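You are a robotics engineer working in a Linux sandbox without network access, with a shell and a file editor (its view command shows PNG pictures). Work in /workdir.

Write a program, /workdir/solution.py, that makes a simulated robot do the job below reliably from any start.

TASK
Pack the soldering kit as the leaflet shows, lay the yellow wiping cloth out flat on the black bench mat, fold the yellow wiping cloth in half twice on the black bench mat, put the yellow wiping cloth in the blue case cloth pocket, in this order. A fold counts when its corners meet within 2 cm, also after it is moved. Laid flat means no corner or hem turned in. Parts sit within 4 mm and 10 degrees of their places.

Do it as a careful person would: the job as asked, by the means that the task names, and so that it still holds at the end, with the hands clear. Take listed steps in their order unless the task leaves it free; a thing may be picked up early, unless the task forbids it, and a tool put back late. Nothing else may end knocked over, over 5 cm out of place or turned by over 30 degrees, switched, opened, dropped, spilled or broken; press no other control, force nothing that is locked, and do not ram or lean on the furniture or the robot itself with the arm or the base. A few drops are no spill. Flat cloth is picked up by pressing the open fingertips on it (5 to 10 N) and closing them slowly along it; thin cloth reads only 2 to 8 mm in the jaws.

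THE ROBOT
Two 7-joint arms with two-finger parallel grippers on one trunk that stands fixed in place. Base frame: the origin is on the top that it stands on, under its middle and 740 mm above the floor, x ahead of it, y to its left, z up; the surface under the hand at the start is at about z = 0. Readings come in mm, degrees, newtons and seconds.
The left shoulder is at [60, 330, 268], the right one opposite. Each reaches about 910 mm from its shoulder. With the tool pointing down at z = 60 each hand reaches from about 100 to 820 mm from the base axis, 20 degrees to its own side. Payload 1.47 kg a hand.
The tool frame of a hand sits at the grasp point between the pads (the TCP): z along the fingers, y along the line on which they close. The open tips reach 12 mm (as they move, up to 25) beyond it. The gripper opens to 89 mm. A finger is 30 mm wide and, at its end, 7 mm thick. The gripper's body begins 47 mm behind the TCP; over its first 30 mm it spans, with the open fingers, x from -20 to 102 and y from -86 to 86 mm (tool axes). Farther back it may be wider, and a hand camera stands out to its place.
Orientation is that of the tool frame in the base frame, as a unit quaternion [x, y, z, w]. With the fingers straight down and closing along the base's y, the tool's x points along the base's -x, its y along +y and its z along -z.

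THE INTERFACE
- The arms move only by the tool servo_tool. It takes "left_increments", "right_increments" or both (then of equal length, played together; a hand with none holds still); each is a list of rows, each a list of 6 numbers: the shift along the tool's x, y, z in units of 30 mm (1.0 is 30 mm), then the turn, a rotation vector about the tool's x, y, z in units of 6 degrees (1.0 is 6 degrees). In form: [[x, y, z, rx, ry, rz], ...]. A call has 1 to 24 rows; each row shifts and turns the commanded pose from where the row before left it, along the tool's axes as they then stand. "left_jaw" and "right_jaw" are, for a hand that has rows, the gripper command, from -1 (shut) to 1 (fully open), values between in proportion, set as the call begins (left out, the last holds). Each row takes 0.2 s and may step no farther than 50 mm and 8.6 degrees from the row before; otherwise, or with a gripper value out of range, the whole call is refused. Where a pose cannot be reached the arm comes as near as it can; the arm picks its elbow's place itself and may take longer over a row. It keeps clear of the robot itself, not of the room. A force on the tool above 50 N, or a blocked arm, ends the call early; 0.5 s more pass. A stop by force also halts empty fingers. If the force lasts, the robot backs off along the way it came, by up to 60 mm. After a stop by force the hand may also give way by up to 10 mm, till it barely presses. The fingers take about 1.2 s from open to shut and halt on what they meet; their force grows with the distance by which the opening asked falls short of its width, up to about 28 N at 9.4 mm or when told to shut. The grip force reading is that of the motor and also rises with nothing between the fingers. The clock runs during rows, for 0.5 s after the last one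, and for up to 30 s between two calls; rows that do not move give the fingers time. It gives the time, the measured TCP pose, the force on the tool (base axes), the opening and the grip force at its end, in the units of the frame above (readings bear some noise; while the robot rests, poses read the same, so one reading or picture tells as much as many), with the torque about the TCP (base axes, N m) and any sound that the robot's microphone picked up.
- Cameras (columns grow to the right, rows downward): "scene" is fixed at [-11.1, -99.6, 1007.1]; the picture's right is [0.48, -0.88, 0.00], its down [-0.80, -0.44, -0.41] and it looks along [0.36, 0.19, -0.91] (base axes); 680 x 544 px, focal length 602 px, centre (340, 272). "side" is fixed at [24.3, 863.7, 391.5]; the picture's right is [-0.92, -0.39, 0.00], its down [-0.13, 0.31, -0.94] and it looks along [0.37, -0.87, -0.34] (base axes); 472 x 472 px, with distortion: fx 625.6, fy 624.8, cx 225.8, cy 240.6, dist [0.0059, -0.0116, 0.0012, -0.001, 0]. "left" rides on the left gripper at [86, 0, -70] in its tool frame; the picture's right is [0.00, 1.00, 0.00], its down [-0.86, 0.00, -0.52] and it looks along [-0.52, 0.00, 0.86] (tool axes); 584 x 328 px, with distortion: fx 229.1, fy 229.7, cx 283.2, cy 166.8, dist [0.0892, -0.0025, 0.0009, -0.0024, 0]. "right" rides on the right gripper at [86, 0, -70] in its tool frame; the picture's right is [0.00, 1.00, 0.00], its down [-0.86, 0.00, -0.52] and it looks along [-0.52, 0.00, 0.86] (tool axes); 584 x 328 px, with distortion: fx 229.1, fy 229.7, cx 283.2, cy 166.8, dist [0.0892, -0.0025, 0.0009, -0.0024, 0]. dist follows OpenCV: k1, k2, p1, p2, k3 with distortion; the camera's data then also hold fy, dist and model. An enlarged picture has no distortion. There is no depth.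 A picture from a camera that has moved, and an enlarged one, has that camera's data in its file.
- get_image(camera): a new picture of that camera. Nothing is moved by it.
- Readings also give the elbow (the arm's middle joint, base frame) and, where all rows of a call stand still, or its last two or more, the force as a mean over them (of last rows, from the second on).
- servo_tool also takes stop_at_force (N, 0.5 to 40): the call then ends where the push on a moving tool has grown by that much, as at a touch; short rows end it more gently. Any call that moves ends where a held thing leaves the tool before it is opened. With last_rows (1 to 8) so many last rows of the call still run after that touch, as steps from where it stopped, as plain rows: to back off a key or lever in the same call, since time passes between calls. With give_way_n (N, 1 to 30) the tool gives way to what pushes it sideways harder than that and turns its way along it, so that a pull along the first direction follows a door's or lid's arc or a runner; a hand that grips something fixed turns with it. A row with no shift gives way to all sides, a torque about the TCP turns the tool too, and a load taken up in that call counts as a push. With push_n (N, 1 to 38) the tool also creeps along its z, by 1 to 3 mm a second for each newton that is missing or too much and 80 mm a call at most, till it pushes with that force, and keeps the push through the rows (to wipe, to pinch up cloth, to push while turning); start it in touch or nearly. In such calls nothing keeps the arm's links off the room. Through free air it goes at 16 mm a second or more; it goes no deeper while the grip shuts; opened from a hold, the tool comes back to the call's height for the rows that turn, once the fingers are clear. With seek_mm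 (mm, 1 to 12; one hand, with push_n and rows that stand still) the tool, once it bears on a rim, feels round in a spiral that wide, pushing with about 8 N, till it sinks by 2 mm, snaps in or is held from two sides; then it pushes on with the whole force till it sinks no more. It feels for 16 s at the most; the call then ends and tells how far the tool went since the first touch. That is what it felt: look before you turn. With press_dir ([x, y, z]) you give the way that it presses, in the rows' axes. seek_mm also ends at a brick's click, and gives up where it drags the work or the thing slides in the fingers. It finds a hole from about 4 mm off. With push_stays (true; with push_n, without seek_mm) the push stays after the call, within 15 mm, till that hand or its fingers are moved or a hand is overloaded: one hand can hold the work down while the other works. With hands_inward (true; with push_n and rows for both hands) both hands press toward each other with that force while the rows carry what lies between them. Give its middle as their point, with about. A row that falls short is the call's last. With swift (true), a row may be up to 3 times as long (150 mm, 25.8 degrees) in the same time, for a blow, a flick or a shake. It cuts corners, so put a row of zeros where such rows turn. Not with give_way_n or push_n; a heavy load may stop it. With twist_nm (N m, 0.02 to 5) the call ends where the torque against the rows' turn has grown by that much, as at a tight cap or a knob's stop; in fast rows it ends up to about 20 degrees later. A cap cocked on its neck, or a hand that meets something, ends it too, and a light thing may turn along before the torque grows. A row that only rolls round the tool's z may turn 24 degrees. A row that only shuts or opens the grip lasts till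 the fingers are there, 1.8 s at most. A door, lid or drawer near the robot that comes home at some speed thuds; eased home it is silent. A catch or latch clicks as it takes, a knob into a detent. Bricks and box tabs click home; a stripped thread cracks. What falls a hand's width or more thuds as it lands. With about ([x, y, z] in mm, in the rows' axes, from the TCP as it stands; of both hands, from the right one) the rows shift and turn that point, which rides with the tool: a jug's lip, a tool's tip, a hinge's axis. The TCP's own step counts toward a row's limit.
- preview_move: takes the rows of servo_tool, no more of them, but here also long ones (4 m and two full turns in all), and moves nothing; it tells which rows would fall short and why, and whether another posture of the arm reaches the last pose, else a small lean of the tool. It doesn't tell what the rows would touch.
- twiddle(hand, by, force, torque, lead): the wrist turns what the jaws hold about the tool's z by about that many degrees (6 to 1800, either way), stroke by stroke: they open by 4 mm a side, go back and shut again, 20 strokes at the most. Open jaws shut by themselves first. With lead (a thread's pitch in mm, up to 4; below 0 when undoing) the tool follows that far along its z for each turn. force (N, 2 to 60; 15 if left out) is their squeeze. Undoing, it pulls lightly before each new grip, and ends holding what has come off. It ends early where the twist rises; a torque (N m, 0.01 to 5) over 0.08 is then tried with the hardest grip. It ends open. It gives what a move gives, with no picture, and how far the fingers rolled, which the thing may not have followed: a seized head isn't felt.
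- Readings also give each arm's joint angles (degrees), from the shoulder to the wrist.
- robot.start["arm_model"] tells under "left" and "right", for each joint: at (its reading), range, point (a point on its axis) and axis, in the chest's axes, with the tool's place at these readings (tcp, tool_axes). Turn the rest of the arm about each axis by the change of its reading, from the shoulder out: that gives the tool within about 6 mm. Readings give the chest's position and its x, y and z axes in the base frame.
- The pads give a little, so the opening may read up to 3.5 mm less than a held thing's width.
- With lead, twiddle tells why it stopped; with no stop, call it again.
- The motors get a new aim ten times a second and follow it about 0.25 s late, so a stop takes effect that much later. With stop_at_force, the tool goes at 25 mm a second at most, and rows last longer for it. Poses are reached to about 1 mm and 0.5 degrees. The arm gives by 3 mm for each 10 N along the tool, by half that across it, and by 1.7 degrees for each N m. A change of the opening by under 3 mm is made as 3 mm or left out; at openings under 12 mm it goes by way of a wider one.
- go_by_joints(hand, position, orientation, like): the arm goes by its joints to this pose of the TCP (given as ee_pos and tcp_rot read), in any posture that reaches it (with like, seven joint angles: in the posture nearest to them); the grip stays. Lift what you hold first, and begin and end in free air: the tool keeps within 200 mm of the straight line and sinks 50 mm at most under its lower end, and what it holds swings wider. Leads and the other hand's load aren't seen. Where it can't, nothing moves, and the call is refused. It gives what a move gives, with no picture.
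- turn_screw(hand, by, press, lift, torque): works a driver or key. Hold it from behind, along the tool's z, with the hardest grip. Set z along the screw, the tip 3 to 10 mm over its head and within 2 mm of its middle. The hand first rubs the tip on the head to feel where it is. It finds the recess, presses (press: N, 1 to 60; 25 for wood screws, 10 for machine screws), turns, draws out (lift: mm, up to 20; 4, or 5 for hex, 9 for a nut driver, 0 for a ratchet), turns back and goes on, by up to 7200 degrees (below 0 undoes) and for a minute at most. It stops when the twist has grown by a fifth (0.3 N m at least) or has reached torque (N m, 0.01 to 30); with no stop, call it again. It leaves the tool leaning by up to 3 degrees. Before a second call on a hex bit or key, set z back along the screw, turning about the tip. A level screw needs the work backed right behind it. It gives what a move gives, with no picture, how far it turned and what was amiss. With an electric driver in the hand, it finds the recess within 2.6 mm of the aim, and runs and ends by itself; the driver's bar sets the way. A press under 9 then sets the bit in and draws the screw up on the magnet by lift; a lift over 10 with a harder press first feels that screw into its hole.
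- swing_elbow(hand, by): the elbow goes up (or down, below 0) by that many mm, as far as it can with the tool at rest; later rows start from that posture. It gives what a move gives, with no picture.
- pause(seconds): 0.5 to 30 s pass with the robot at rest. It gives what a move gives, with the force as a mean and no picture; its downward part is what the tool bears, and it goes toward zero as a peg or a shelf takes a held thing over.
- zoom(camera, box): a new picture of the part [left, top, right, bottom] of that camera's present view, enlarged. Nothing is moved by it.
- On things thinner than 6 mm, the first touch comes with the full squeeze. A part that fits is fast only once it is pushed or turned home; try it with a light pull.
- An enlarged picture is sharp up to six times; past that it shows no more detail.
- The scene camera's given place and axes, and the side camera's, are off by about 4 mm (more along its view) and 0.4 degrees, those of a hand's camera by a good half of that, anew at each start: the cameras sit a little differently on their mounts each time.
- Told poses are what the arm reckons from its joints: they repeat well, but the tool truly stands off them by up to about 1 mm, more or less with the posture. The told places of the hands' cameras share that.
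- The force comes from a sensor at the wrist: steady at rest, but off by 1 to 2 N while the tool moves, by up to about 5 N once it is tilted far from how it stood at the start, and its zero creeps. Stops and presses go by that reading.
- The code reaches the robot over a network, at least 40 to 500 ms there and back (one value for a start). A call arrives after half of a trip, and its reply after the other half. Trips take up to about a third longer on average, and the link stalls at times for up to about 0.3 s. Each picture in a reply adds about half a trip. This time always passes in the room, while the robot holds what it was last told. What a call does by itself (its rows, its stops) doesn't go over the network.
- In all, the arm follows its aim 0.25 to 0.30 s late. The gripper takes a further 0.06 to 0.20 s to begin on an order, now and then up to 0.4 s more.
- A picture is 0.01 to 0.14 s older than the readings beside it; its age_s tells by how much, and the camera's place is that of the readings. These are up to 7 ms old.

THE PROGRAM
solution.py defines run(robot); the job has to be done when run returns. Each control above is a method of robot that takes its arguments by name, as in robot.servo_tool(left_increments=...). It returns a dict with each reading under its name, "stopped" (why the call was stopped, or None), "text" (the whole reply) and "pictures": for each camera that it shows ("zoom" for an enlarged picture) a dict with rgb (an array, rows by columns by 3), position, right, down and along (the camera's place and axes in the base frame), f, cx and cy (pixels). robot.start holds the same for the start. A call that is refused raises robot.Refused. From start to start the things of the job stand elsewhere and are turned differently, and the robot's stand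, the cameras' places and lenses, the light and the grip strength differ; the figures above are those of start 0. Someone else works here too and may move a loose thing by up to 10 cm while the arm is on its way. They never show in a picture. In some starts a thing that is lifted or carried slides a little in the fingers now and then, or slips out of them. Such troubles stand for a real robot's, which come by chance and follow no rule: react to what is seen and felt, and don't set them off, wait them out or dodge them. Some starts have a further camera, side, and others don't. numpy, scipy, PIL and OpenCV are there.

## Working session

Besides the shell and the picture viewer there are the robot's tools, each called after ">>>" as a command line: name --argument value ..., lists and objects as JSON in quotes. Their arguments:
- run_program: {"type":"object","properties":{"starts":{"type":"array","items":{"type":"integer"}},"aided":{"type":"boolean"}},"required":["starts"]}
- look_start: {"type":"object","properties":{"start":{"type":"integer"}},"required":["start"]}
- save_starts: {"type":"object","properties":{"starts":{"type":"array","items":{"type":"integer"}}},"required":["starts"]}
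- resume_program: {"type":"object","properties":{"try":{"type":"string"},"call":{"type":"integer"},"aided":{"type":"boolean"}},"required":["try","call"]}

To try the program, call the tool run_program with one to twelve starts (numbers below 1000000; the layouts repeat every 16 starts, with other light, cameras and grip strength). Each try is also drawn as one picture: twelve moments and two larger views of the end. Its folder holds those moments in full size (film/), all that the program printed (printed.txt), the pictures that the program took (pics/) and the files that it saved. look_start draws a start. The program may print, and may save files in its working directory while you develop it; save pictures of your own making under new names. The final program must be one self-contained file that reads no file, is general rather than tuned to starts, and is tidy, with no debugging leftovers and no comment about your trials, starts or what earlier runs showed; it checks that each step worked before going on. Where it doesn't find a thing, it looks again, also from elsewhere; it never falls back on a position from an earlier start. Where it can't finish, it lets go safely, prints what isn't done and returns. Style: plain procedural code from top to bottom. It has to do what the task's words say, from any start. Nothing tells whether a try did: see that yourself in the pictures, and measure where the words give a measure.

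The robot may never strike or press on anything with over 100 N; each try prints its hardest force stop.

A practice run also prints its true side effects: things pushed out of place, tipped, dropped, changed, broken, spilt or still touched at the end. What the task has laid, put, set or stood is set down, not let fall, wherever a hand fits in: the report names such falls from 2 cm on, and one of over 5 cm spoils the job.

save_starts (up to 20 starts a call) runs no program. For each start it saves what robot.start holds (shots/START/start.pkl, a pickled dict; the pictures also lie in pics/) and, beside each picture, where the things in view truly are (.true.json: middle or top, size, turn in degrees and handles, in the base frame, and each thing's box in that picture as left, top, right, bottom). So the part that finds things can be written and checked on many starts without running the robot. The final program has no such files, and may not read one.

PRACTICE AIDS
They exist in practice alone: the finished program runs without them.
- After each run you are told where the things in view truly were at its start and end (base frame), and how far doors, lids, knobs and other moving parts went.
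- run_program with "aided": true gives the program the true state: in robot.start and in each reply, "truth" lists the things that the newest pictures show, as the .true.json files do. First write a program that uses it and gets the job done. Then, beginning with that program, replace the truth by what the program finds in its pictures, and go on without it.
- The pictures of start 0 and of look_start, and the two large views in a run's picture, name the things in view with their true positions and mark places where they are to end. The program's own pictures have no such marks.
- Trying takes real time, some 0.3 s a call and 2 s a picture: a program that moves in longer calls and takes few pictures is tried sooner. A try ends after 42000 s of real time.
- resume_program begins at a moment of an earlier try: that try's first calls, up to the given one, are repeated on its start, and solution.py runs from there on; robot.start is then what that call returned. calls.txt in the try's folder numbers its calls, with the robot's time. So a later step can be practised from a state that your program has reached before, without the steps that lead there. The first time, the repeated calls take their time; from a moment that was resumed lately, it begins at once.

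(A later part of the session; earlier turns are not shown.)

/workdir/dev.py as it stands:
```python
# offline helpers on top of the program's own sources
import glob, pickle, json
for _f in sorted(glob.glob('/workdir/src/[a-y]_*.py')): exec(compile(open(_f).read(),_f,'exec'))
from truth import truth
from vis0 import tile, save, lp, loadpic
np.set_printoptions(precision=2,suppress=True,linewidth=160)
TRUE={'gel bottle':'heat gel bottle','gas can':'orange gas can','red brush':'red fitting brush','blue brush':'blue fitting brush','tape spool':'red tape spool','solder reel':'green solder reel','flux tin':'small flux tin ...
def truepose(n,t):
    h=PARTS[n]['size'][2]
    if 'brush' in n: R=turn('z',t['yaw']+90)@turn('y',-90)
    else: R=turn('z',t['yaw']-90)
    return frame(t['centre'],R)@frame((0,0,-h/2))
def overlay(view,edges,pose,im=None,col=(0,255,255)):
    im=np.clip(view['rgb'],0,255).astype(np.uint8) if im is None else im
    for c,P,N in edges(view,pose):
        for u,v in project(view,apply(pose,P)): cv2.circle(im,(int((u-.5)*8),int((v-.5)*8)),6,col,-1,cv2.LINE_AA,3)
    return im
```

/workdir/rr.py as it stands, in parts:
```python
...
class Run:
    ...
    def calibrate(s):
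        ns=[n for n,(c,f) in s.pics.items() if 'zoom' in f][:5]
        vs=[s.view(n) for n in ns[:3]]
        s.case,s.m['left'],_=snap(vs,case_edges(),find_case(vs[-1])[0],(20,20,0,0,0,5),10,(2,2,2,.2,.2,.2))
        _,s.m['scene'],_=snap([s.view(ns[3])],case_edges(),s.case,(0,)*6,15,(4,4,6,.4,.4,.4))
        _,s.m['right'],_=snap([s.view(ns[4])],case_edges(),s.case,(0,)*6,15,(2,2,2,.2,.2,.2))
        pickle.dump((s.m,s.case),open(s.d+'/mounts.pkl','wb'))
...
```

```bash
cd /workdir && cut -c1-200 runs/048_start2039/log.txt | head -70
```

```text
[   0   0.0 #0] V {'short': 0, 'dx': 0, 'dy': -10, 'mid': 2, 'reach1': 35, 'reach2': 46, 'step2': 1, 'jam': 11, 'reach4': 52, 'along4': 62, 'insets': (60, 18)}
[  75  26.8 #14] calibrate scene 1.0 [-1.4 -0.6  1.2]
[  94  34.4 #17] calibrate right 0.99 [-1.   1.3 -1. ]
[  94  34.4 #17] case [344.5 328.9   0. ] 0.0 [array([-1.4, -0.6,  1.2]), array([ 1.4, -0.1,  0.6]), array([-1. ,  1.3, -1. ])]
[ 116  43.8 #21]   case 0.91 [ 0.  -0.1 -0.2]
[ 125  43.8 #22] missing []
[ 138  43.8 #24] gel bottle left 1.0 [315.6 137.7  66.5  15.   -0.    0. ] [314.3 341.8  68.5  15.   -0.    0. ] [126, 126, 114]
[ 174  63.3 #31]   before grip False 0.96 [0.2 0.3 0. ]
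[ 181  65.1 #33]   gripped 0.7 [ 1.1 -0.7  0. ] 32.1
[ 199  69.9 #37]   in hand 0.7864204 [-0.5  0.   0. ] 0.7864204 [-0.5  0.   0. ]
[ 200  69.9 #38]   case 0.94 [ 0.3  0.1 -0. ]
[ 216  75.0 #41]   lowered (0, 0) False [-0.3 -0.2  0.3 -0.  -0.   0.1]
[ 223  78.0 #44]   seated 0.62 [-1.4  0.1 23.2] 0.49970645
[ 226  78.0 #46] gas can left 0.0 [411.   35.5  80.9  60.   -0.    0. ] [314.3 402.8  82.9  60.   -0.    0. ] [177, 177, 129]
[ 254  90.9 #54]   before grip False 0.8 [0.4 0.5 0. ]
[ 258  92.6 #56]   gripped 0.51 [ 0.7 -0.7  0. ] 39.7
[ 277 100.4 #60]   in hand 0.71501666 [-0.5  0.   0. ] 0.71501666 [-0.5  0.   0. ]
[ 278 100.4 #61]   case 0.96 [ 0.5  0.3 -0.3]
[ 293 106.3 #64]   lowered (0, 0) False [-0.6 -0.3  0.2  0.3 -0.5  0.1]
[ 301 109.5 #67]   seated 0.66 [-0.8  0.6 21.4] 0.720497
[ 311 113.7 #71] red brush right 2.7 [271.4  74.   32.8   0.  -23.    0. ] [314.3 271.   67.6 -90.   67.    0. ] [138, 138, 114]
[ 348 130.2 #79]   before grip False 0.0 [0. 0. 0.]
[ 352 132.1 #80]   not picked None 35.9
[ 354 132.1 #82] red brush right 5.7 [272.7  74.1  32.8  -0.1 -23.    0. ] [314.3 271.   67.6 -90.   67.    0. ] [138, 138, 114]
[ 363 133.4 #84]   not picked None 35.9
[ 363 133.4 #84] NO WAY red brush 0
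[ 364 133.4 #84] NO WAY red brush 0
[ 364 133.4 #84] NO WAY blue brush 0
[ 376 133.4 #86] tape spool right 0.0 [ 416.4  111.9   37.8 -105.    -0.     0. ] [ 276.8  -91.1   37.8 -105.    -0.     0. ] [88, 88, 52]
[ 407 150.8 #93]   before grip False 0.83 [-0.1 -0.4  0. ]
[ 413 152.7 #95]   gripped 0.81 [-0.2 -0.7  0. ] 40.0
[ 444 163.0 #101] NO WAY red brush 0
[ 444 163.0 #101] NO WAY red brush 0
[ 444 163.0 #101] NO WAY blue brush 0
[ 446 163.0 #103] olive box right 6.1 [249.9 147.4  40.6 -87.4  -0.    0. ] [381.9 118.8  40.6 -90.   -0.    0. ] [79, 79, 55]
[ 509 187.2 #110]   before grip False 1.0 [-0.3 -0.3  0. ]
[ 516 188.9 #112]   gripped 0.73 [0.4 0.  0. ] 31.6
[ 544 198.2 #118] NO WAY red brush 0
[ 544 198.2 #118] NO WAY red brush 0
[ 544 198.2 #118] NO WAY blue brush 0
[ 547 198.2 #120] olive box right 0.0 [381.9 118.8  40.6 -90.   -0.    0. ] [381.9 118.8  40.6 -90.   -0.    0. ] [55, 55, 55]
[ 596 215.8 #126]   before grip False 1.0 [-0.  -0.4  0. ]
[ 602 217.6 #128]   gripped 0.77 [0.5 0.6 0. ] 31.6
[ 620 224.0 #132] NO WAY red brush 0
[ 620 224.0 #132] NO WAY red brush 0
[ 620 224.0 #132] NO WAY blue brush 0
[ 623 224.0 #134] olive box right 0.0 [381.9 118.8  40.6 -90.   -0.    0. ] [381.9 118.8  40.6 -90.   -0.    0. ] [55, 55, 55]
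[ 683 243.7 #140]   before grip False 1.0 [-0.1 -0.6  0. ]
[ 690 245.4 #142]   gripped 0.78 [0.7 0.3 0. ] 31.6
[ 711 251.9 #146] NO WAY red brush 0
[ 711 251.9 #146] NO WAY red brush 0
[ 711 251.9 #146] NO WAY blue brush 0
[ 713 251.9 #148] olive box right 0.0 [381.9 118.8  40.6 -90.   -0.    0. ] [381.9 118.8  40.6 -90.   -0.    0. ] [55, 55, 55]
[ 772 270.9 #154]   before grip False 1.0 [-0.3 -0.6  0. ]
[ 778 272.7 #156]   gripped 0.77 [0.5 0.1 0. ] 31.6
[ 797 279.1 #160] NO WAY red brush 0
[ 798 279.1 #160] NO WAY red brush 0
[ 798 279.1 #160] NO WAY blue brush 0
[ 800 279.1 #162] olive box right 0.0 [381.9 118.8  40.6 -90.   -0.    0. ] [381.9 118.8  40.6 -90.   -0.    0. ] [55, 55, 55]
[ 856 298.1 #168]   before grip False 1.0 [-0.1 -0.3  0. ]
[ 862 299.8 #170]   gripped 0.79 [0.1 0.5 0. ] 31.6
[ 880 306.0 #174] NO WAY red brush 0
[ 880 306.0 #174] NO WAY red brush 0
[ 881 306.0 #174] NO WAY blue brush 0
[ 883 306.0 #176] olive box right 0.0 [381.9 118.8  40.6 -90.   -0.    0. ] [381.9 118.8  40.6 -90.   -0.    0. ] [55, 55, 55]
[ 940 325.3 #182]   before grip False 1.0 [-0.1 -0.9  0. ]
[ 945 327.1 #184]   gripped 0.77 [0.4 1.5 0. ] 31.6
[ 964 333.1 #188] NO WAY red brush 0
[ 964 333.1 #188] NO WAY red brush 0
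[ 964 333.1 #188] NO WAY blue brush 0
```

```bash
cd /workdir && ls runs/048_start2039 | head -20; grep -E "^(71|7[0-9]|8[0-9]) " runs/048_start2039/truth.txt | cut -c1-1200 | sed 's/None//g' | awk 'NR==1 || NR==3 || NR==5' ; sed -n 70,200p runs/048_start2039/log.txt | cut -c1-160 | grep -v "NO WAY" | tail -12; ls runs/048_start2039/pics | sed -n 20,50p | tr '\n' ' '
```

```text
calls.txt
film
film.png
log.txt
pics
printed.txt
solution.py
spy.txt
truth.txt
70 [('orange gas can', [315.0, 405.0, 57.0], 145.0, 0, ), ('heat gel bottle', [315.0, 344.0, 42.0], -6.0, 0, ), ('red fitting brush', [275.0, 75.0, 13.0], -90.0, 90, ), ('blue fitting brush', [299.0, 27.0, 13.0], -87.0, 90, ), ('small flux tin', [343.0, -44.0, 18.0], 78.0, 0, ), ('green solder reel', [194.0, 127.0, 23.0], 86.0, 0, ), ('red tape spool', [417.0, 113.0, 14.0], -161.0, 0, ), ('brown abrasive block', [213.0, -64.0, 15.0], -103.0, 0, ), ('small olive box', [252.0, 148.0, 16.0], -88.0, 0, ), ('yellow wiping cloth', [321.0, -236.0, 10.0], , , [[188.0, -158.0, 3.0], [180.0, -338.0, 1.0], [453.0, -365.0, 1.0], [459.0, -132.0, 3.0]]), ('black bench mat', [322.0, 0.0, 2.0], 90.0, , ), ('blue case cloth pocket', [431.0, 330.0, 4.0], 90.0, , ), ('manifold leaflet', [509.0, -670.0, 133.0], -90.0, 0, ), ('new cartridge', [205.0, 665.0, 30.0], 90.0, 0, ), ('push-fit stop end', [194.0, -553.0, 15.0], 90.0, 0, ), ('blue pipe tail', [311.0, -386.0, 49.0], 90.0, 0, )]
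72 [('orange gas can', [315.0, 405.0, 57.0], 145.0, 0, ), ('heat gel bottle', [315.0, 344.0, 42.0], -6.0, 0, ), ('red fitting brush', [275.0, 75.0, 13.0], -90.0, 90, ), ('blue fitting brush', [299.0, 27.0, 13.0], -87.0, 90, ), ('small flux tin', [343.0, -44.0, 18.0], 78.0, 0, ), ('green solder reel', [194.0, 127.0, 23.0], 86.0, 0, ), ('red tape spool', [417.0, 113.0, 14.0], -161.0, 0, ), ('brown abrasive block', [213.0, -64.0, 15.0], -103.0, 0, ), ('small olive box', [252.0, 148.0, 16.0], -88.0, 0, ), ('yellow wiping cloth', [321.0, -236.0, 10.0], , , [[188.0, -158.0, 3.0], [180.0, -338.0, 1.0], [453.0, -365.0, 1.0], [459.0, -132.0, 3.0]]), ('black bench mat', [322.0, 0.0, 2.0], 90.0, , ), ('blue case cloth pocket', [431.0, 330.0, 4.0], 90.0, , ), ('manifold leaflet', [509.0, -670.0, 133.0], -90.0, 0, ), ('new cartridge', [205.0, 665.0, 30.0], 90.0, 0, ), ('push-fit stop end', [194.0, -553.0, 15.0], 90.0, 0, ), ('blue pipe tail', [311.0, -386.0, 49.0], 90.0, 0, )]
74 [('orange gas can', [315.0, 405.0, 57.0], 145.0, 0, ), ('heat gel bottle', [315.0, 344.0, 42.0], -6.0, 0, ), ('red fitting brush', [275.0, 75.0, 13.0], -90.0, 90, ), ('blue fitting brush', [299.0, 27.0, 13.0], -87.0, 90, ), ('small flux tin', [343.0, -44.0, 18.0], 78.0, 0, ), ('green solder reel', [194.0, 127.0, 23.0], 86.0, 0, ), ('red tape spool', [417.0, 113.0, 14.0], -161.0, 0, ), ('brown abrasive block', [213.0, -64.0, 15.0], -103.0, 0, ), ('small olive box', [252.0, 148.0, 16.0], -88.0, 0, ), ('yellow wiping cloth', [321.0, -236.0, 10.0], , , [[188.0, -158.0, 3.0], [180.0, -338.0, 1.0], [453.0, -365.0, 1.0], [459.0, -132.0, 3.0]]), ('black bench mat', [322.0, 0.0, 2.0], 90.0, , ), ('blue case cloth pocket', [431.0, 330.0, 4.0], 90.0, , ), ('new cartridge', [205.0, 665.0, 30.0], 90.0, 0, ), ('pressure reducer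 leaflet', [468.0, 805.0, 133.0], -90.0, 0, ), ('yellow slip ring', [240.0, 740.0, 4.0], 90.0, 0, ), ('soldering kit leaflet', [595.0, -10.0, 133.0], -90.0, 0, )]
[1096 378.9 #210]   before grip False 1.0 [-0.1 -0.6  0. ]
[1101 380.7 #212]   gripped 0.77 [0.5 0.5 0. ] 31.6
[1120 386.6 #218] olive box right 0.0 [381.9 118.8  40.6 -90.   -0.    0. ] [381.9 118.8  40.6 -90.   -0.    0. ] [55, 55, 55]
[1172 405.8 #224]   before grip False 1.0 [-0.4 -0.4  0. ]
[1177 407.5 #226]   gripped 0.79 [0.3 1.4 0. ] 31.6
[1195 413.6 #232] olive box right 0.0 [381.9 118.8  40.6 -90.   -0.    0. ] [381.9 118.8  40.6 -90.   -0.    0. ] [55, 55, 55]
[1239 431.2 #238]   before grip False 1.0 [-0.4 -0.3  0. ]
[1244 433.0 #240]   gripped 0.78 [0.5 0.4 0. ] 31.6
[1265 439.0 #246] olive box right 0.0 [381.9 118.8  40.6 -90.   -0.    0. ] [381.9 118.8  40.6 -90.   -0.    0. ] [55, 55, 55]
[1323 458.5 #252]   before grip False 1.0 [-0.1 -0.4  0. ]
[1328 460.3 #254]   gripped 0.79 [0.5 0.7 0. ] 31.6
[1348 466.4 #258] NOT DONE the red brush is not packed
021_zoom.png 026_zoom.json 026_zoom.png 027_zoom.json 027_zoom.png 036_left.json 036_left.png 040_zoom.json 040_zoom.png 042_zoom.json 042_zoom.png 047_zoom.json 047_zoom.png 048_left.json 048_left.png 055_left.json 055_left.png 064_left.json 064_left.png 068_zoom.json 068_zoom.png 070_zoom.json 070_zoom.png 075_zoom.json 075_zoom.png 076_left.json 076_left.png 083_left.json 083_left.png 094_right.json 094_right.png 
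```

```bash
cd /workdir && cat src/e_look.py && cat src/c_find.py
```

```text
# ---------------------------------------------------------------- looking

def take(job, camera, around=None):
    """A new view from a camera, enlarged around some points if they are given."""
    if around is None:
        picture = job['robot'].get_image(camera=camera)['pictures'][camera]
    else:
        whole = job['cameras'][camera]
        mounted = tool(job, camera) @ whole['pose'] if camera in HANDS else whole['pose']
        pixels, size = project(whole, around, mounted), np.array(whole['rgb'].shape[1::-1])
        half = np.minimum(max(*(np.ptp(pixels, axis=0) / size), 1 / 6), 1) * size / 2
        middle = np.clip((pixels.min(0) + pixels.max(0)) / 2, half, size - half)
        box = [int(value) for value in np.r_[middle - half, middle + half]]
        picture = job['robot'].zoom(camera=camera, box=box)['pictures']['zoom']
    return prepare(picture, job['gains'][camera], job['mounts'][camera])


def hiding(job, hand=None):
    """The solids that may hide some of the case: the parts and a looking hand's fingers."""
    solids = [apply(pose, hull_of(name)) for name, pose in job['parts'].items()]
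    if hand in HANDS:
        solids += list(apply(tool(job, hand), box_corners(hand_boxes(opening(job, hand))[:6])))
    return solids


def view_stance(hand, place, yaw, height):
    """A stance from which the hand's camera looks down on a place."""
    back = turn('z', yaw) @ [.4 * (height + 70) - 86, 0, 0]
    return np.r_[place[:2] - back[:2], height, yaw, 0, 0]


def survey_case(job):
    """Finds the case and the mat, and with the case sets the cameras' errors right."""
    park(job)
    case = mat = None, 0
    for hand, y in ((None, 0), ('left', 300), ('left', 0), ('right', -300)):
        if hand:
            move(job, {hand: np.array([270, y, 380, 0, 0, 0.0])})
        view = take(job, hand or 'scene')
        park(job)
        case = surer(case, find_case(view))
        mat = surer(mat, find_mat(view, case[0])) if case[1] else mat
        if min(case[1], mat[1]) > .35:
            break
    if min(case[1], mat[1]) < .25:
        raise Unfinished('the case or the mat was not found')
    job['case'], job['mat'] = case[0], mat[0]

    foam = job['case'] @ frame((-80, 0, 0))
    views = []
    for yaw in (180, 90, 0):
        travel(job, 'left', view_stance('left', np.maximum(foam[:3, 3], [285, -np.inf, 0]), yaw, 175))
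        views.append(take(job, 'left', block_around(foam, (105, 115), HIGH_FOAM)))
    guess = find_case(views[-1])[0]
    job['case'], mount, support = snap(views, case_edges(), guess, (20, 20, 0, 0, 0, 5), 10, (2, 2, 2, .2, .2, .2))
    if support < .6:
        raise Unfinished('the case could not be measured')
    job['mounts']['left'] = mount
    park(job)
    calibrate(job, 'scene', (4, 4, 6, .4, .4, .4))
    travel(job, 'right', (*apply(job['case'], (-50, -150, 170)), -90, 45, 0))
    calibrate(job, 'right', (2, 2, 2, .2, .2, .2))


def calibrate(job, camera, freedom):
    view = take(job, camera, block_around(job['case'] @ frame((-70, 0, 0)), (115, 115), HIGH_FOAM))
    for reach in (20, 30, 12, 45):
        _, mount, support = snap([view], case_edges(hiding(job, camera)), job['case'], (0,) * 6, reach, freedom)
        log('calibrate', camera, support, mount[:3, 3])
        if support > .6:
            job['mounts'][camera] = job['mounts'][camera] @ mount
            return


def survey_mat(job):
    """Measures the cleared mat from close by, and with it sets the scene camera's error right once more."""
    park(job, ['right'])
    views, edges = [], mat_edges(job['case'])
    for y, yaw in ((-70, 0), (130, 90), (30, 180)):
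        travel(job, 'left', view_stance('left', apply(job['mat'], (0, y, 0)), yaw, 250))
        views.append(take(job, 'left', block_around(job['mat'], np.add(MAT_HALF, 20), MAT_TOP)))
    mat, _, support = snap(views, edges, job['mat'], (10, 10, 0, 0, 0, 2), 12, (1, 1, 1, .2, .2, .2))
    park(job)
    view = take(job, 'scene', block_around(job['mat'], np.add(MAT_HALF, 40), MAT_TOP))
    _, mount, agreement = snap([view], edges, mat, (0,) * 6, 12, (4, 4, 6, .4, .4, .4))
    log('mat', job['mat'][:2, 3], mat[:2, 3], heading(mat), support, agreement)
    if min(support, agreement) > .4:
        job['mat'], job['mounts']['scene'] = mat, job['mounts']['scene'] @ mount


def loose(job):
    return [name for name in PARTS if name not in job['packed']]


def resting_places(job, name):
    """Where a loose part may be: on or near the mat, after a fall also on the case, but not in another part."""
    places = lattice(*[np.arange(c, c + s, 3.0) for c, s in zip(BENCH_CORNER, BENCH_SIZE)], [MAT_TOP])
    x, y, _ = apply(np.linalg.inv(job['mat']), places).T
    possible = (x > -MAT_HALF[0] - 120) & (x < MAT_HALF[0] + 30) & (np.abs(y) < MAT_HALF[1] + 120)
    local = apply(np.linalg.inv(job['case']), places)
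    on_case = (np.abs(local[:, :2]) < CASE_HALF).all(1)
    places[on_case, 2] = case_height(local[on_case]) - 2
    places = places[np.where(on_case, name in job['dropped'], possible)]
    for each, pose in job['parts'].items():
        if each != name:
            for point in apply(pose, lattice([0], [0], np.linspace(10, PARTS[each]['size'][2] - 10, 8))):
                places = places[np.linalg.norm(places[:, :2] - point[:2], axis=1) > 15]
    return places


def track(job, view, name, least=.45):
    """Updates a part's pose from a view. Returns whether the view shows the part."""
    known = job['parts'].get(name)
    shown = known is not None and in_view(view, project(view, known[:3, 3]))
    found = refit(view, name, known, 5) if shown else (None, 0)
    if found[1] < (.9 if name in job['dropped'] else .6):
        places = resting_places(job, name)
        found = surer(found, find_part(view, name, places))
        if name in job['dropped'] or is_round(name) and found[1] < .3:
            found = surer(found, find_part(view, name, places, tipped=True))
    if .2 < found[1] < .6:
        pose, sure = refit(view, name, found[0], 5, uneven=True)
        found = surer(found, (pose, sure - .1))
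    if found[1] > least:
        job['parts'][name] = head_first(view, name, found[0])
    return found[1] > least


def track_case(job, view, camera):
    """The case's pose as a view shows it, or None. A case that has shifted is noted, with what it holds."""
    edges = case_edges(hiding(job, camera))
    case, _, support = snap([view], edges, job['case'], (4, 4, 1.5, .2, .2, 1), 5)
    if support < .45 and camera == 'scene':
        case, support = find_case(view, hiding(job))
    log('  case', support, case[:3, 3] - job['case'][:3, 3])
    if support < .45:
        return None
    if np.linalg.norm((case - job['case'])[:2, 3]) > 3.5:
        job['case'] = frame((*case[:2, 3], 0), turn('z', heading(case)))
        job['parts'].update({name: seat(name, job['case']) for name in job['packed']})
    return case


def lookouts(job):
    """Views of the mat and of the case from the hands' cameras, taken one by one as they are asked for."""
    for hand, base, place, yaw in (('left', 'mat', (-70, 30), 90), ('right', 'mat', (-70, -60), -90),
                                   ('left', 'mat', (0, 0), 0), ('left', 'case', (0, 0), 90)):
        park(job, [other(hand)])
        travel(job, hand, view_stance(hand, apply(job[base], (*place, 0)), yaw, 230))
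        yield take(job, hand)


def survey_parts(job, names):
    """Finds the named parts, from the scene camera or else from the hands' cameras. Returns the missing ones."""
    park(job)
    track_case(job, take(job, 'scene', block_around(job['case'], np.add(CASE_HALF, 100), 60)), 'scene')
    view = take(job, 'scene', block_around(job['mat'] @ frame((-20, 0, 0)), np.add(MAT_HALF, 30), 60))
    job['mat'] = surer((job['mat'], .3), find_mat(view, job['case']))[0]
    cloth = bench_map(view, mask(view, 'yellow'), BENCH_CORNER, tuple(BENCH_SIZE // 8), 8, 10) > .5
    cells = np.argwhere(cv2.morphologyEx(cloth.astype(np.uint8), cv2.MORPH_OPEN, np.ones((9, 9))))
    job['cloth'] = np.c_[cells * 8 + BENCH_CORNER, np.full(len(cells), 12)]
    missing = [name for name in names if not track(job, view, name)]
    for view in lookouts(job) if missing else ():
        missing = [name for name in missing if not track(job, view, name)]
        if not missing:
            break
    return missing

# ---------------------------------------------------------------- finding things

BENCH_CORNER, BENCH_SIZE = np.array([60, -750]), np.array([560, 1500])


def find_pattern(view, image, pattern, height):
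    """The level pose at which a weight pattern (4 mm cells) best matches an image of a view."""
    corner = BENCH_CORNER - 200
    plan = bench_map(view, image, corner, tuple((BENCH_SIZE + 400) // 4), 4, height)
    middle = (np.array(pattern.shape[::-1]) - 1) / 2
    best = -np.inf, None
    for angle in range(-24, 25, 3):
        turned = cv2.warpAffine(pattern, cv2.getRotationMatrix2D(tuple(middle), angle, 1), pattern.shape[::-1])
        _, score, _, (column, row) = cv2.minMaxLoc(cv2.matchTemplate(plan, turned, cv2.TM_CCORR))
        if score > best[0]:
            best = score, frame((*(corner + 4 * (np.array([row, column]) + middle[::-1])), 0), turn('z', angle))
    return best[1]


def pattern_cells(half):
    """The x and y of a pattern's cells, with room to turn it."""
    axis = np.arange(-max(half) - 60, max(half) + 61, 4.0)
    return np.meshgrid(axis, axis, indexing='ij')


def find_case(view, solids=()):
    x, y = pattern_cells(CASE_HALF)
    inside = (np.abs(x) < CASE_HALF[0]) & (np.abs(y) < CASE_HALF[1])
    near = (np.abs(x) < CASE_HALF[0] + 24) & (np.abs(y) < CASE_HALF[1] + 24)
    blue = inside & (x > HIGH_FOAM_X[1])
    for part in PARTS.values():
        cx, cy, *half = part['recess']
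        if len(half) == 1:
            blue |= np.hypot(x - cx, y - cy) < half[0]
        else:
            blue |= (np.abs(x - cx) < half[0]) & (np.abs(y - cy) < half[1])
    guess = find_pattern(view, mask(view, 'blue'), np.where(blue, 1, -1.0 * near).astype(np.float32), LOW_FOAM)
    pose, _, support = snap([view], case_edges(solids), guess, (20, 20, 3, .3, .3, 5), 12)
    return frame((*pose[:2, 3], 0), turn('z', heading(pose))), support


def mat_edges(case):
    return level_edges('mat', *rectangle(0, 0, *MAT_HALF, MAT_TOP, 30), [block_around(case, CASE_HALF, CASE_RIM)])


def find_mat(view, case):
    x, y = pattern_cells(MAT_HALF)
    depth = np.minimum(MAT_HALF[0] - np.abs(x), MAT_HALF[1] - np.abs(y))
    pattern = np.select([depth > 50, depth > 0, depth > -24], [.3, 1, -1], 0).astype(np.float32)
    dark = mask(view, 'mat') * (1 - cover(view, [block_around(case, CASE_HALF, CASE_RIM)])) + .5 * mask(view, 'yellow')
    pose, _, support = snap([view], mat_edges(case), find_pattern(view, dark, pattern, MAT_TOP), (20, 20, 0, 0, 0, 5), 12)
    return pose, support


def likeness(view, name, poses):
    """For each pose, how well the part's colours fill its outline and end there."""
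    ways = lathe((0, 1))[::2, :2]
    scores = []
    for colour, vertices in PARTS[name]['pieces']:
        vertices = vertices[::4] if len(vertices) > 8 else vertices
        world = np.einsum('pij,vj->pvi', poses[:, :3, :3], vertices) + poses[:, None, :3, 3]
        pixels = project(view, world)
        middle = pixels.mean(1, keepdims=True)
        axis = np.linalg.svd(pixels - middle, full_matrices=False)
        stretch = np.einsum('dk,pk,pkj->pdj', ways, 1 / (axis.S + 1e-6), axis.Vh)
        rim = np.take_along_axis(pixels, (stretch @ pixels.transpose(0, 2, 1)).argmax(2)[..., None], 1)
        rim = (rim + np.roll(rim, 2, 1)) / 2
        outer = rim + unit(stretch + np.roll(stretch, 2, 1)) * 6 * pixels_per_mm(view, world.mean(1))[:, None, None]
        inner = np.concatenate([middle + (rim - middle) * share for share in (.65, .87)], 1)
        image = mask(view, colour)
        score = np.clip(sample(image, inner).mean(1) - sample(image, outer).mean(1), -1, 1)
        score = np.abs(score) if colour == 'steel' else score
        scores.append(score * in_view(view, middle[:, 0]))
    return scores[0] if len(scores) == 1 else .7 * scores[0] + .3 * np.mean(scores[1:], 0)


def postures(name, tipped):
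    """The rotations in which a part rests: its usual one, or those after it has tipped over."""
    if is_brush(name):
        return [] if tipped else [turn('y', 90)]
    return [turn('y', 90)] if tipped else [np.eye(3)]


def resting(name, rotation):
    """The pose of a part that rests in this rotation with its middle over the origin."""
    points = hull_of(name) @ rotation.T
    return frame((*-points.mean(0)[:2], -points[:, 2].min()), rotation)


def find_part(view, name, places, tipped=False):
    """The pose of a part that rests at one of these places, and how sure that is (0 to 1)."""
    colour, vertices = PARTS[name]['pieces'][0]
    best = None, 0.0
    for posture in postures(name, tipped):
        level = resting(name, posture)
        middle = apply(level, vertices.mean(0))
        centres = places + [0, 0, middle[2]]
        pixels = project(view, centres)
        centres = centres[in_view(view, pixels) & (sample(mask(view, colour), pixels) > .3)]
        if not len(centres):
            continue
        spins = [0] if is_round(name) and not is_lying(level) else range(0, 360 if is_round(name) else 180, 12)
        poses = []
        for spin in spins:
            batch = np.repeat([frame(rotation=turn('z', spin)) @ frame(-middle) @ level], len(centres), 0)
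            batch[:, :3, 3] += centres
            poses.append(batch)
        scores = np.concatenate([likeness(view, name, batch) for batch in poses])
        poses, centres = np.concatenate(poses), np.tile(centres, (len(spins), 1))
        for _ in range(3):
            index = scores.argmax()
            if scores[index] < .2:
                break
            best = surer(best, refit(view, name, head_first(view, name, poses[index]), 5))
            scores[np.linalg.norm(centres - centres[index], axis=1) < 20] = 0
    return best


def surer(first, second):
    return second if second[1] > first[1] else first


def head_first(view, name, pose):
    """A lying brush's pose, turned end for end if its bright stem is rather at the other end of the handle."""
    if not is_brush(name):
        return pose
    shades = np.log(view['rgb'].mean(2) + 10)
    poses = [levelled(name, pose), levelled(name, pose) @ frame((0, 0, BRUSH_HANDLE), turn('x', 180))]
    marks = []
    for each in poses:
        strip = lattice([0], np.arange(-3, 3.1), BRUSH_HANDLE + np.arange(3, 13))
        pixels = [project(view, apply(each, strip + [0, side, 0])) for side in (0, 5, -5)]
        middle, left, right = (sample(shades, line).reshape(7, -1) for line in pixels)
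        mark = np.median(middle - np.maximum(left, right), axis=1).max() - .3
        facing = unit(view['pose'][:3, 3] - apply(each, (0, 0, BRUSH_HANDLE))) @ each[:3, 2]
        marks.append(mark if facing > -.45 and in_view(view, pixels[0]).all() else max(mark, 0))
    return poses[int(marks[1] > marks[0] + .08)]


def levelled(name, pose):
    """A lying part's pose, spun about its own axis till its x points up."""
    if not is_lying(pose):
        return pose
    across = unit(np.cross(pose[:3, 2], [0, 0, 1]))
    return frame(pose[:3, 3], np.column_stack([np.cross(across, pose[:3, 2]), across, pose[:3, 2]]))


def refit(view, name, pose, reach, uneven=False):
    """Fits a resting part near a pose. Returns its pose and how sure that is."""
    level = np.abs(pose[2, :3]) < .5
    freedom = np.r_[np.where(level, 10, uneven), np.where(level, uneven, 10)]
    if is_round(name):
        freedom[5] = 0
    pose, _, support = snap([view], part_edges(name), pose, freedom, reach)
    return pose, support * float(ramp(likeness(view, name, pose[None])[0], .3, .5))


def outline_match(view, name, pose, poses):
    """For each of some poses near a given one, how much of the part's outline lies on edges in the picture."""
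    shades = np.log(view['rgb'] + 12)
    last = np.array(shades.shape[1::-1]) - 1
    matches = []
    for _, points, normals in part_edges(name)(view, pose):
        seen = in_view(view, project(view, apply(pose, points)), 12)
        points, normals = points[seen], normals[seen]
        pixels = project(view, np.einsum('pij,vj->pvi', poses[:, :3, :3], points) + poses[:, None, :3, 3])
        across = normals * .6 * pixels_per_mm(view, apply(pose, points))[:, None]
        inner, outer = (np.clip(pixels + side * across, 0, last).astype(int) for side in (-1, 1))
        step = np.linalg.norm(shades[inner[..., 1], inner[..., 0]] - shades[outer[..., 1], outer[..., 0]], axis=-1)
        matches.append(step / (step + .25))
    matches = np.hstack(matches)
    return matches.sum(1) / max(matches.shape[1], 1)
```

```bash
cd /workdir && cat mont.py | head -30; cat rr.py; sed -n 74,86p runs/048_start2039/spy.txt | cut -c1-260; ls runs/048_start2039/pics | sed -n 44,64p | grep png | tr '\n' ' '
```

```text
import sys, glob, cv2, numpy as np
def mont(files, out, cols, w):
    ims=[]
    for f in files:
        im=cv2.imread(f); h=int(im.shape[0]*w/im.shape[1]); im=cv2.resize(im,(w,h),interpolation=cv2.INTER_AREA)
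        cv2.putText(im,f.split('/')[-3][-7:]+' '+f.split('/')[-1][:-4] if f.count('/')>1 else f,(3,12),0,.42,(255,255,255),1); ims.append(im)
    H=max(i.shape[0] for i in ims); ims=[np.pad(i,((0,H-i.shape[0]),(0,0),(0,0))) for i in ims]
    while len(ims)%cols: ims.append(0*ims[0])
    cv2.imwrite(out,np.vstack([np.hstack(ims[i:i+cols]) for i in range(0,len(ims),cols)]))
if __name__=='__main__':
    mont(sys.argv[4:],sys.argv[1],int(sys.argv[2]),int(sys.argv[3]))
# replay helpers: the pictures, truths and calibrations of a run
from dev import *
import re,ast,os
def log(*a): pass
import dev; dev.log=log
class Run:
    def __init__(s,d):
        s.d=d=d if '/' in d else 'runs/'+d
        s.T={int(l.split(' ',1)[0]):{t[0]:t[1:] for t in ast.literal_eval(l.split(' ',1)[1])} for l in open(d+'/truth.txt')} if os.path.exists(d+'/truth.txt') else {}
        calls=[(int(l.split()[0][1:]),re.search(r"'camera': '(\w+)'",l).group(1)) for l in open(d+'/spy.txt') if l.split()[1] in('get_image','zoom')]
        fs=[f[:-4] for f in sorted(glob.glob(d+'/pics/*.png'),key=lambda f:int(os.path.basename(f).split('_')[0])) if '/000_' not in f]
        s.pics={n:(c,f) for (n,c),f in zip(calls,fs)}
        s.g={c:white_gains(loadpic(d+'/pics/000_'+c)['rgb']) for c in('scene','left','right')}
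        s.m={c:np.eye(4) for c in s.g}
        s.log=[(int(re.search(r'#(\d+)',l).group(1)),l.split('] ',1)[1].rstrip()) for l in open(d+'/log.txt') if l.startswith('[')]
        if os.path.exists(d+'/mounts.pkl'): s.m,s.case=lp(d+'/mounts.pkl')
    def view(s,n):
        c,f=s.pics[n]; return prepare(loadpic(f),s.g[c],s.m[c])
    def calibrate(s):
        ns=[n for n,(c,f) in s.pics.items() if 'zoom' in f][:5]
        vs=[s.view(n) for n in ns[:3]]
        s.case,s.m['left'],_=snap(vs,case_edges(),find_case(vs[-1])[0],(20,20,0,0,0,5),10,(2,2,2,.2,.2,.2))
        _,s.m['scene'],_=snap([s.view(ns[3])],case_edges(),s.case,(0,)*6,15,(4,4,6,.4,.4,.4))
        _,s.m['right'],_=snap([s.view(ns[4])],case_edges(),s.case,(0,)*6,15,(2,2,2,.2,.2,.2))
        pickle.dump((s.m,s.case),open(s.d+'/mounts.pkl','wb'))
    def true(s,n,name):
        t=s.T.get(n,{}).get(TRUE[name])
        return t and truepose(name,dict(centre=t[0],yaw=t[1]))
#74 servo_tool real 6.9 sim 121.7 {'right_increments': 11} time: 121.7 | left_ee_pos: [331.0, 590.8, 368.4] | left_tcp_rot: [-0.26, 0.966, 0.001, -0.002] | left_force: [0.0, 0.0, -0.3] | left_ft_torque: [-0.01, -0.01, 0.0] | left_opening: 46.7 | left_grasp_for
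#75 servo_tool real 4.4 sim 124.2 {'right_increments': 9} time: 124.2 | left_ee_pos: [331.0, 590.7, 368.4] | left_tcp_rot: [-0.26, 0.966, 0.001, -0.002] | left_force: [-0.2, 0.2, -0.3] | left_ft_torque: [-0.04, -0.04, 0.0] | left_opening: 46.7 | left_grasp_for
#76 get_image real 1.0 sim 124.2 {'camera': 'right'} 
#77 servo_tool real 5.8 sim 127.2 {'right_increments': 1} time: 127.2 | left_ee_pos: [331.0, 590.7, 368.4] | left_tcp_rot: [-0.26, 0.966, 0.001, -0.002] | left_force: [0.0, 0.1, -0.3] | left_ft_torque: [-0.03, -0.01, 0.0] | left_opening: 46.7 | left_grasp_forc
#78 servo_tool real 6.7 sim 130.2 {'right_increments': 2, 'stop_at_force': 6} time: 130.2 | left_ee_pos: [331.0, 590.7, 368.4] | left_tcp_rot: [-0.26, 0.966, 0.001, -0.002] | left_force: [-0.1, 0.0, -0.1] | left_ft_torque: [-0.01, -0.01, 0.0] | left_opening: 4
#79 zoom real 1.3 sim 130.2 {'camera': 'right', 'box': [96, 73, 476, 287]} 
#80 servo_tool real 4.4 sim 132.1 {'right_increments': 5} time: 132.1 | left_ee_pos: [331.0, 590.7, 368.4] | left_tcp_rot: [-0.26, 0.966, 0.001, -0.002] | left_force: [0.2, 0.1, -0.6] | left_ft_torque: [-0.03, 0.02, 0.0] | left_opening: 46.7 | left_grasp_force
#81 preview_move real 0.5 sim 132.1 {'right_increments': 4} every row is in reach
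#82 preview_move real 0.7 sim 132.1 {'right_increments': 10} every row is in reach
#83 servo_tool real 1.8 sim 133.4 {'right_increments': 1, 'right_jaw': -0.1910112359550562} time: 133.4 | left_ee_pos: [331.0, 590.7, 368.4] | left_tcp_rot: [-0.26, 0.966, 0.001, -0.002] | left_force: [-0.2, 0.0, -0.4] | left_mean force: [-0.03, 0.05, -0.42] |
#84 get_image real 1.1 sim 133.4 {'camera': 'right'} 
#85 preview_move real 7.2 sim 133.4 {'right_increments': 5} every row is in reach
#86 preview_move real 1.1 sim 133.4 {'right_increments': 9} every row is in reach
075_zoom.png 076_left.png 083_left.png 094_right.png 098_zoom.png 103_right.png 111_right.png 114_zoom.png 116_zoom.png 130_right.png 134_zoom.png 
```

```bash
cd /workdir && python3 mont.py v/m.png 3 520 runs/048_start2039/pics/094_right.png runs/048_start2039/pics/098_zoom.png runs/048_start2039/pics/103_right.png && cat > /tmp/t.py <<'E'
from rr import *
r=Run('048_start2039'); r.calibrate()
name='red brush'
for n in (20,21,22,76,79,84):
    if n in r.pics: print(n,r.pics[n], r.T.get(n,{}).get(TRUE[name]))
E
PYTHONPATH=. python3 /tmp/t.py
```

```text
Traceback (most recent call last):
  File "/tmp/t.py", line 1, in <module>
    from rr import *
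  File "/workdir/rr.py", line 2, in <module>
    from dev import *
  File "/workdir/dev.py", line 3, in <module>
    for _f in sorted(glob.glob('/workdir/src/[a-y]_*.py')): exec(compile(open(_f).read(),_f,'exec'))
                                                            ~~~~^^^^^^^^^^^^^^^^^^^^^^^^^^^^^^^^^^^^
  File "/workdir/src/a_head.py", line 11, in <module>
    import cv2
ModuleNotFoundError: No module named 'cv2'
```

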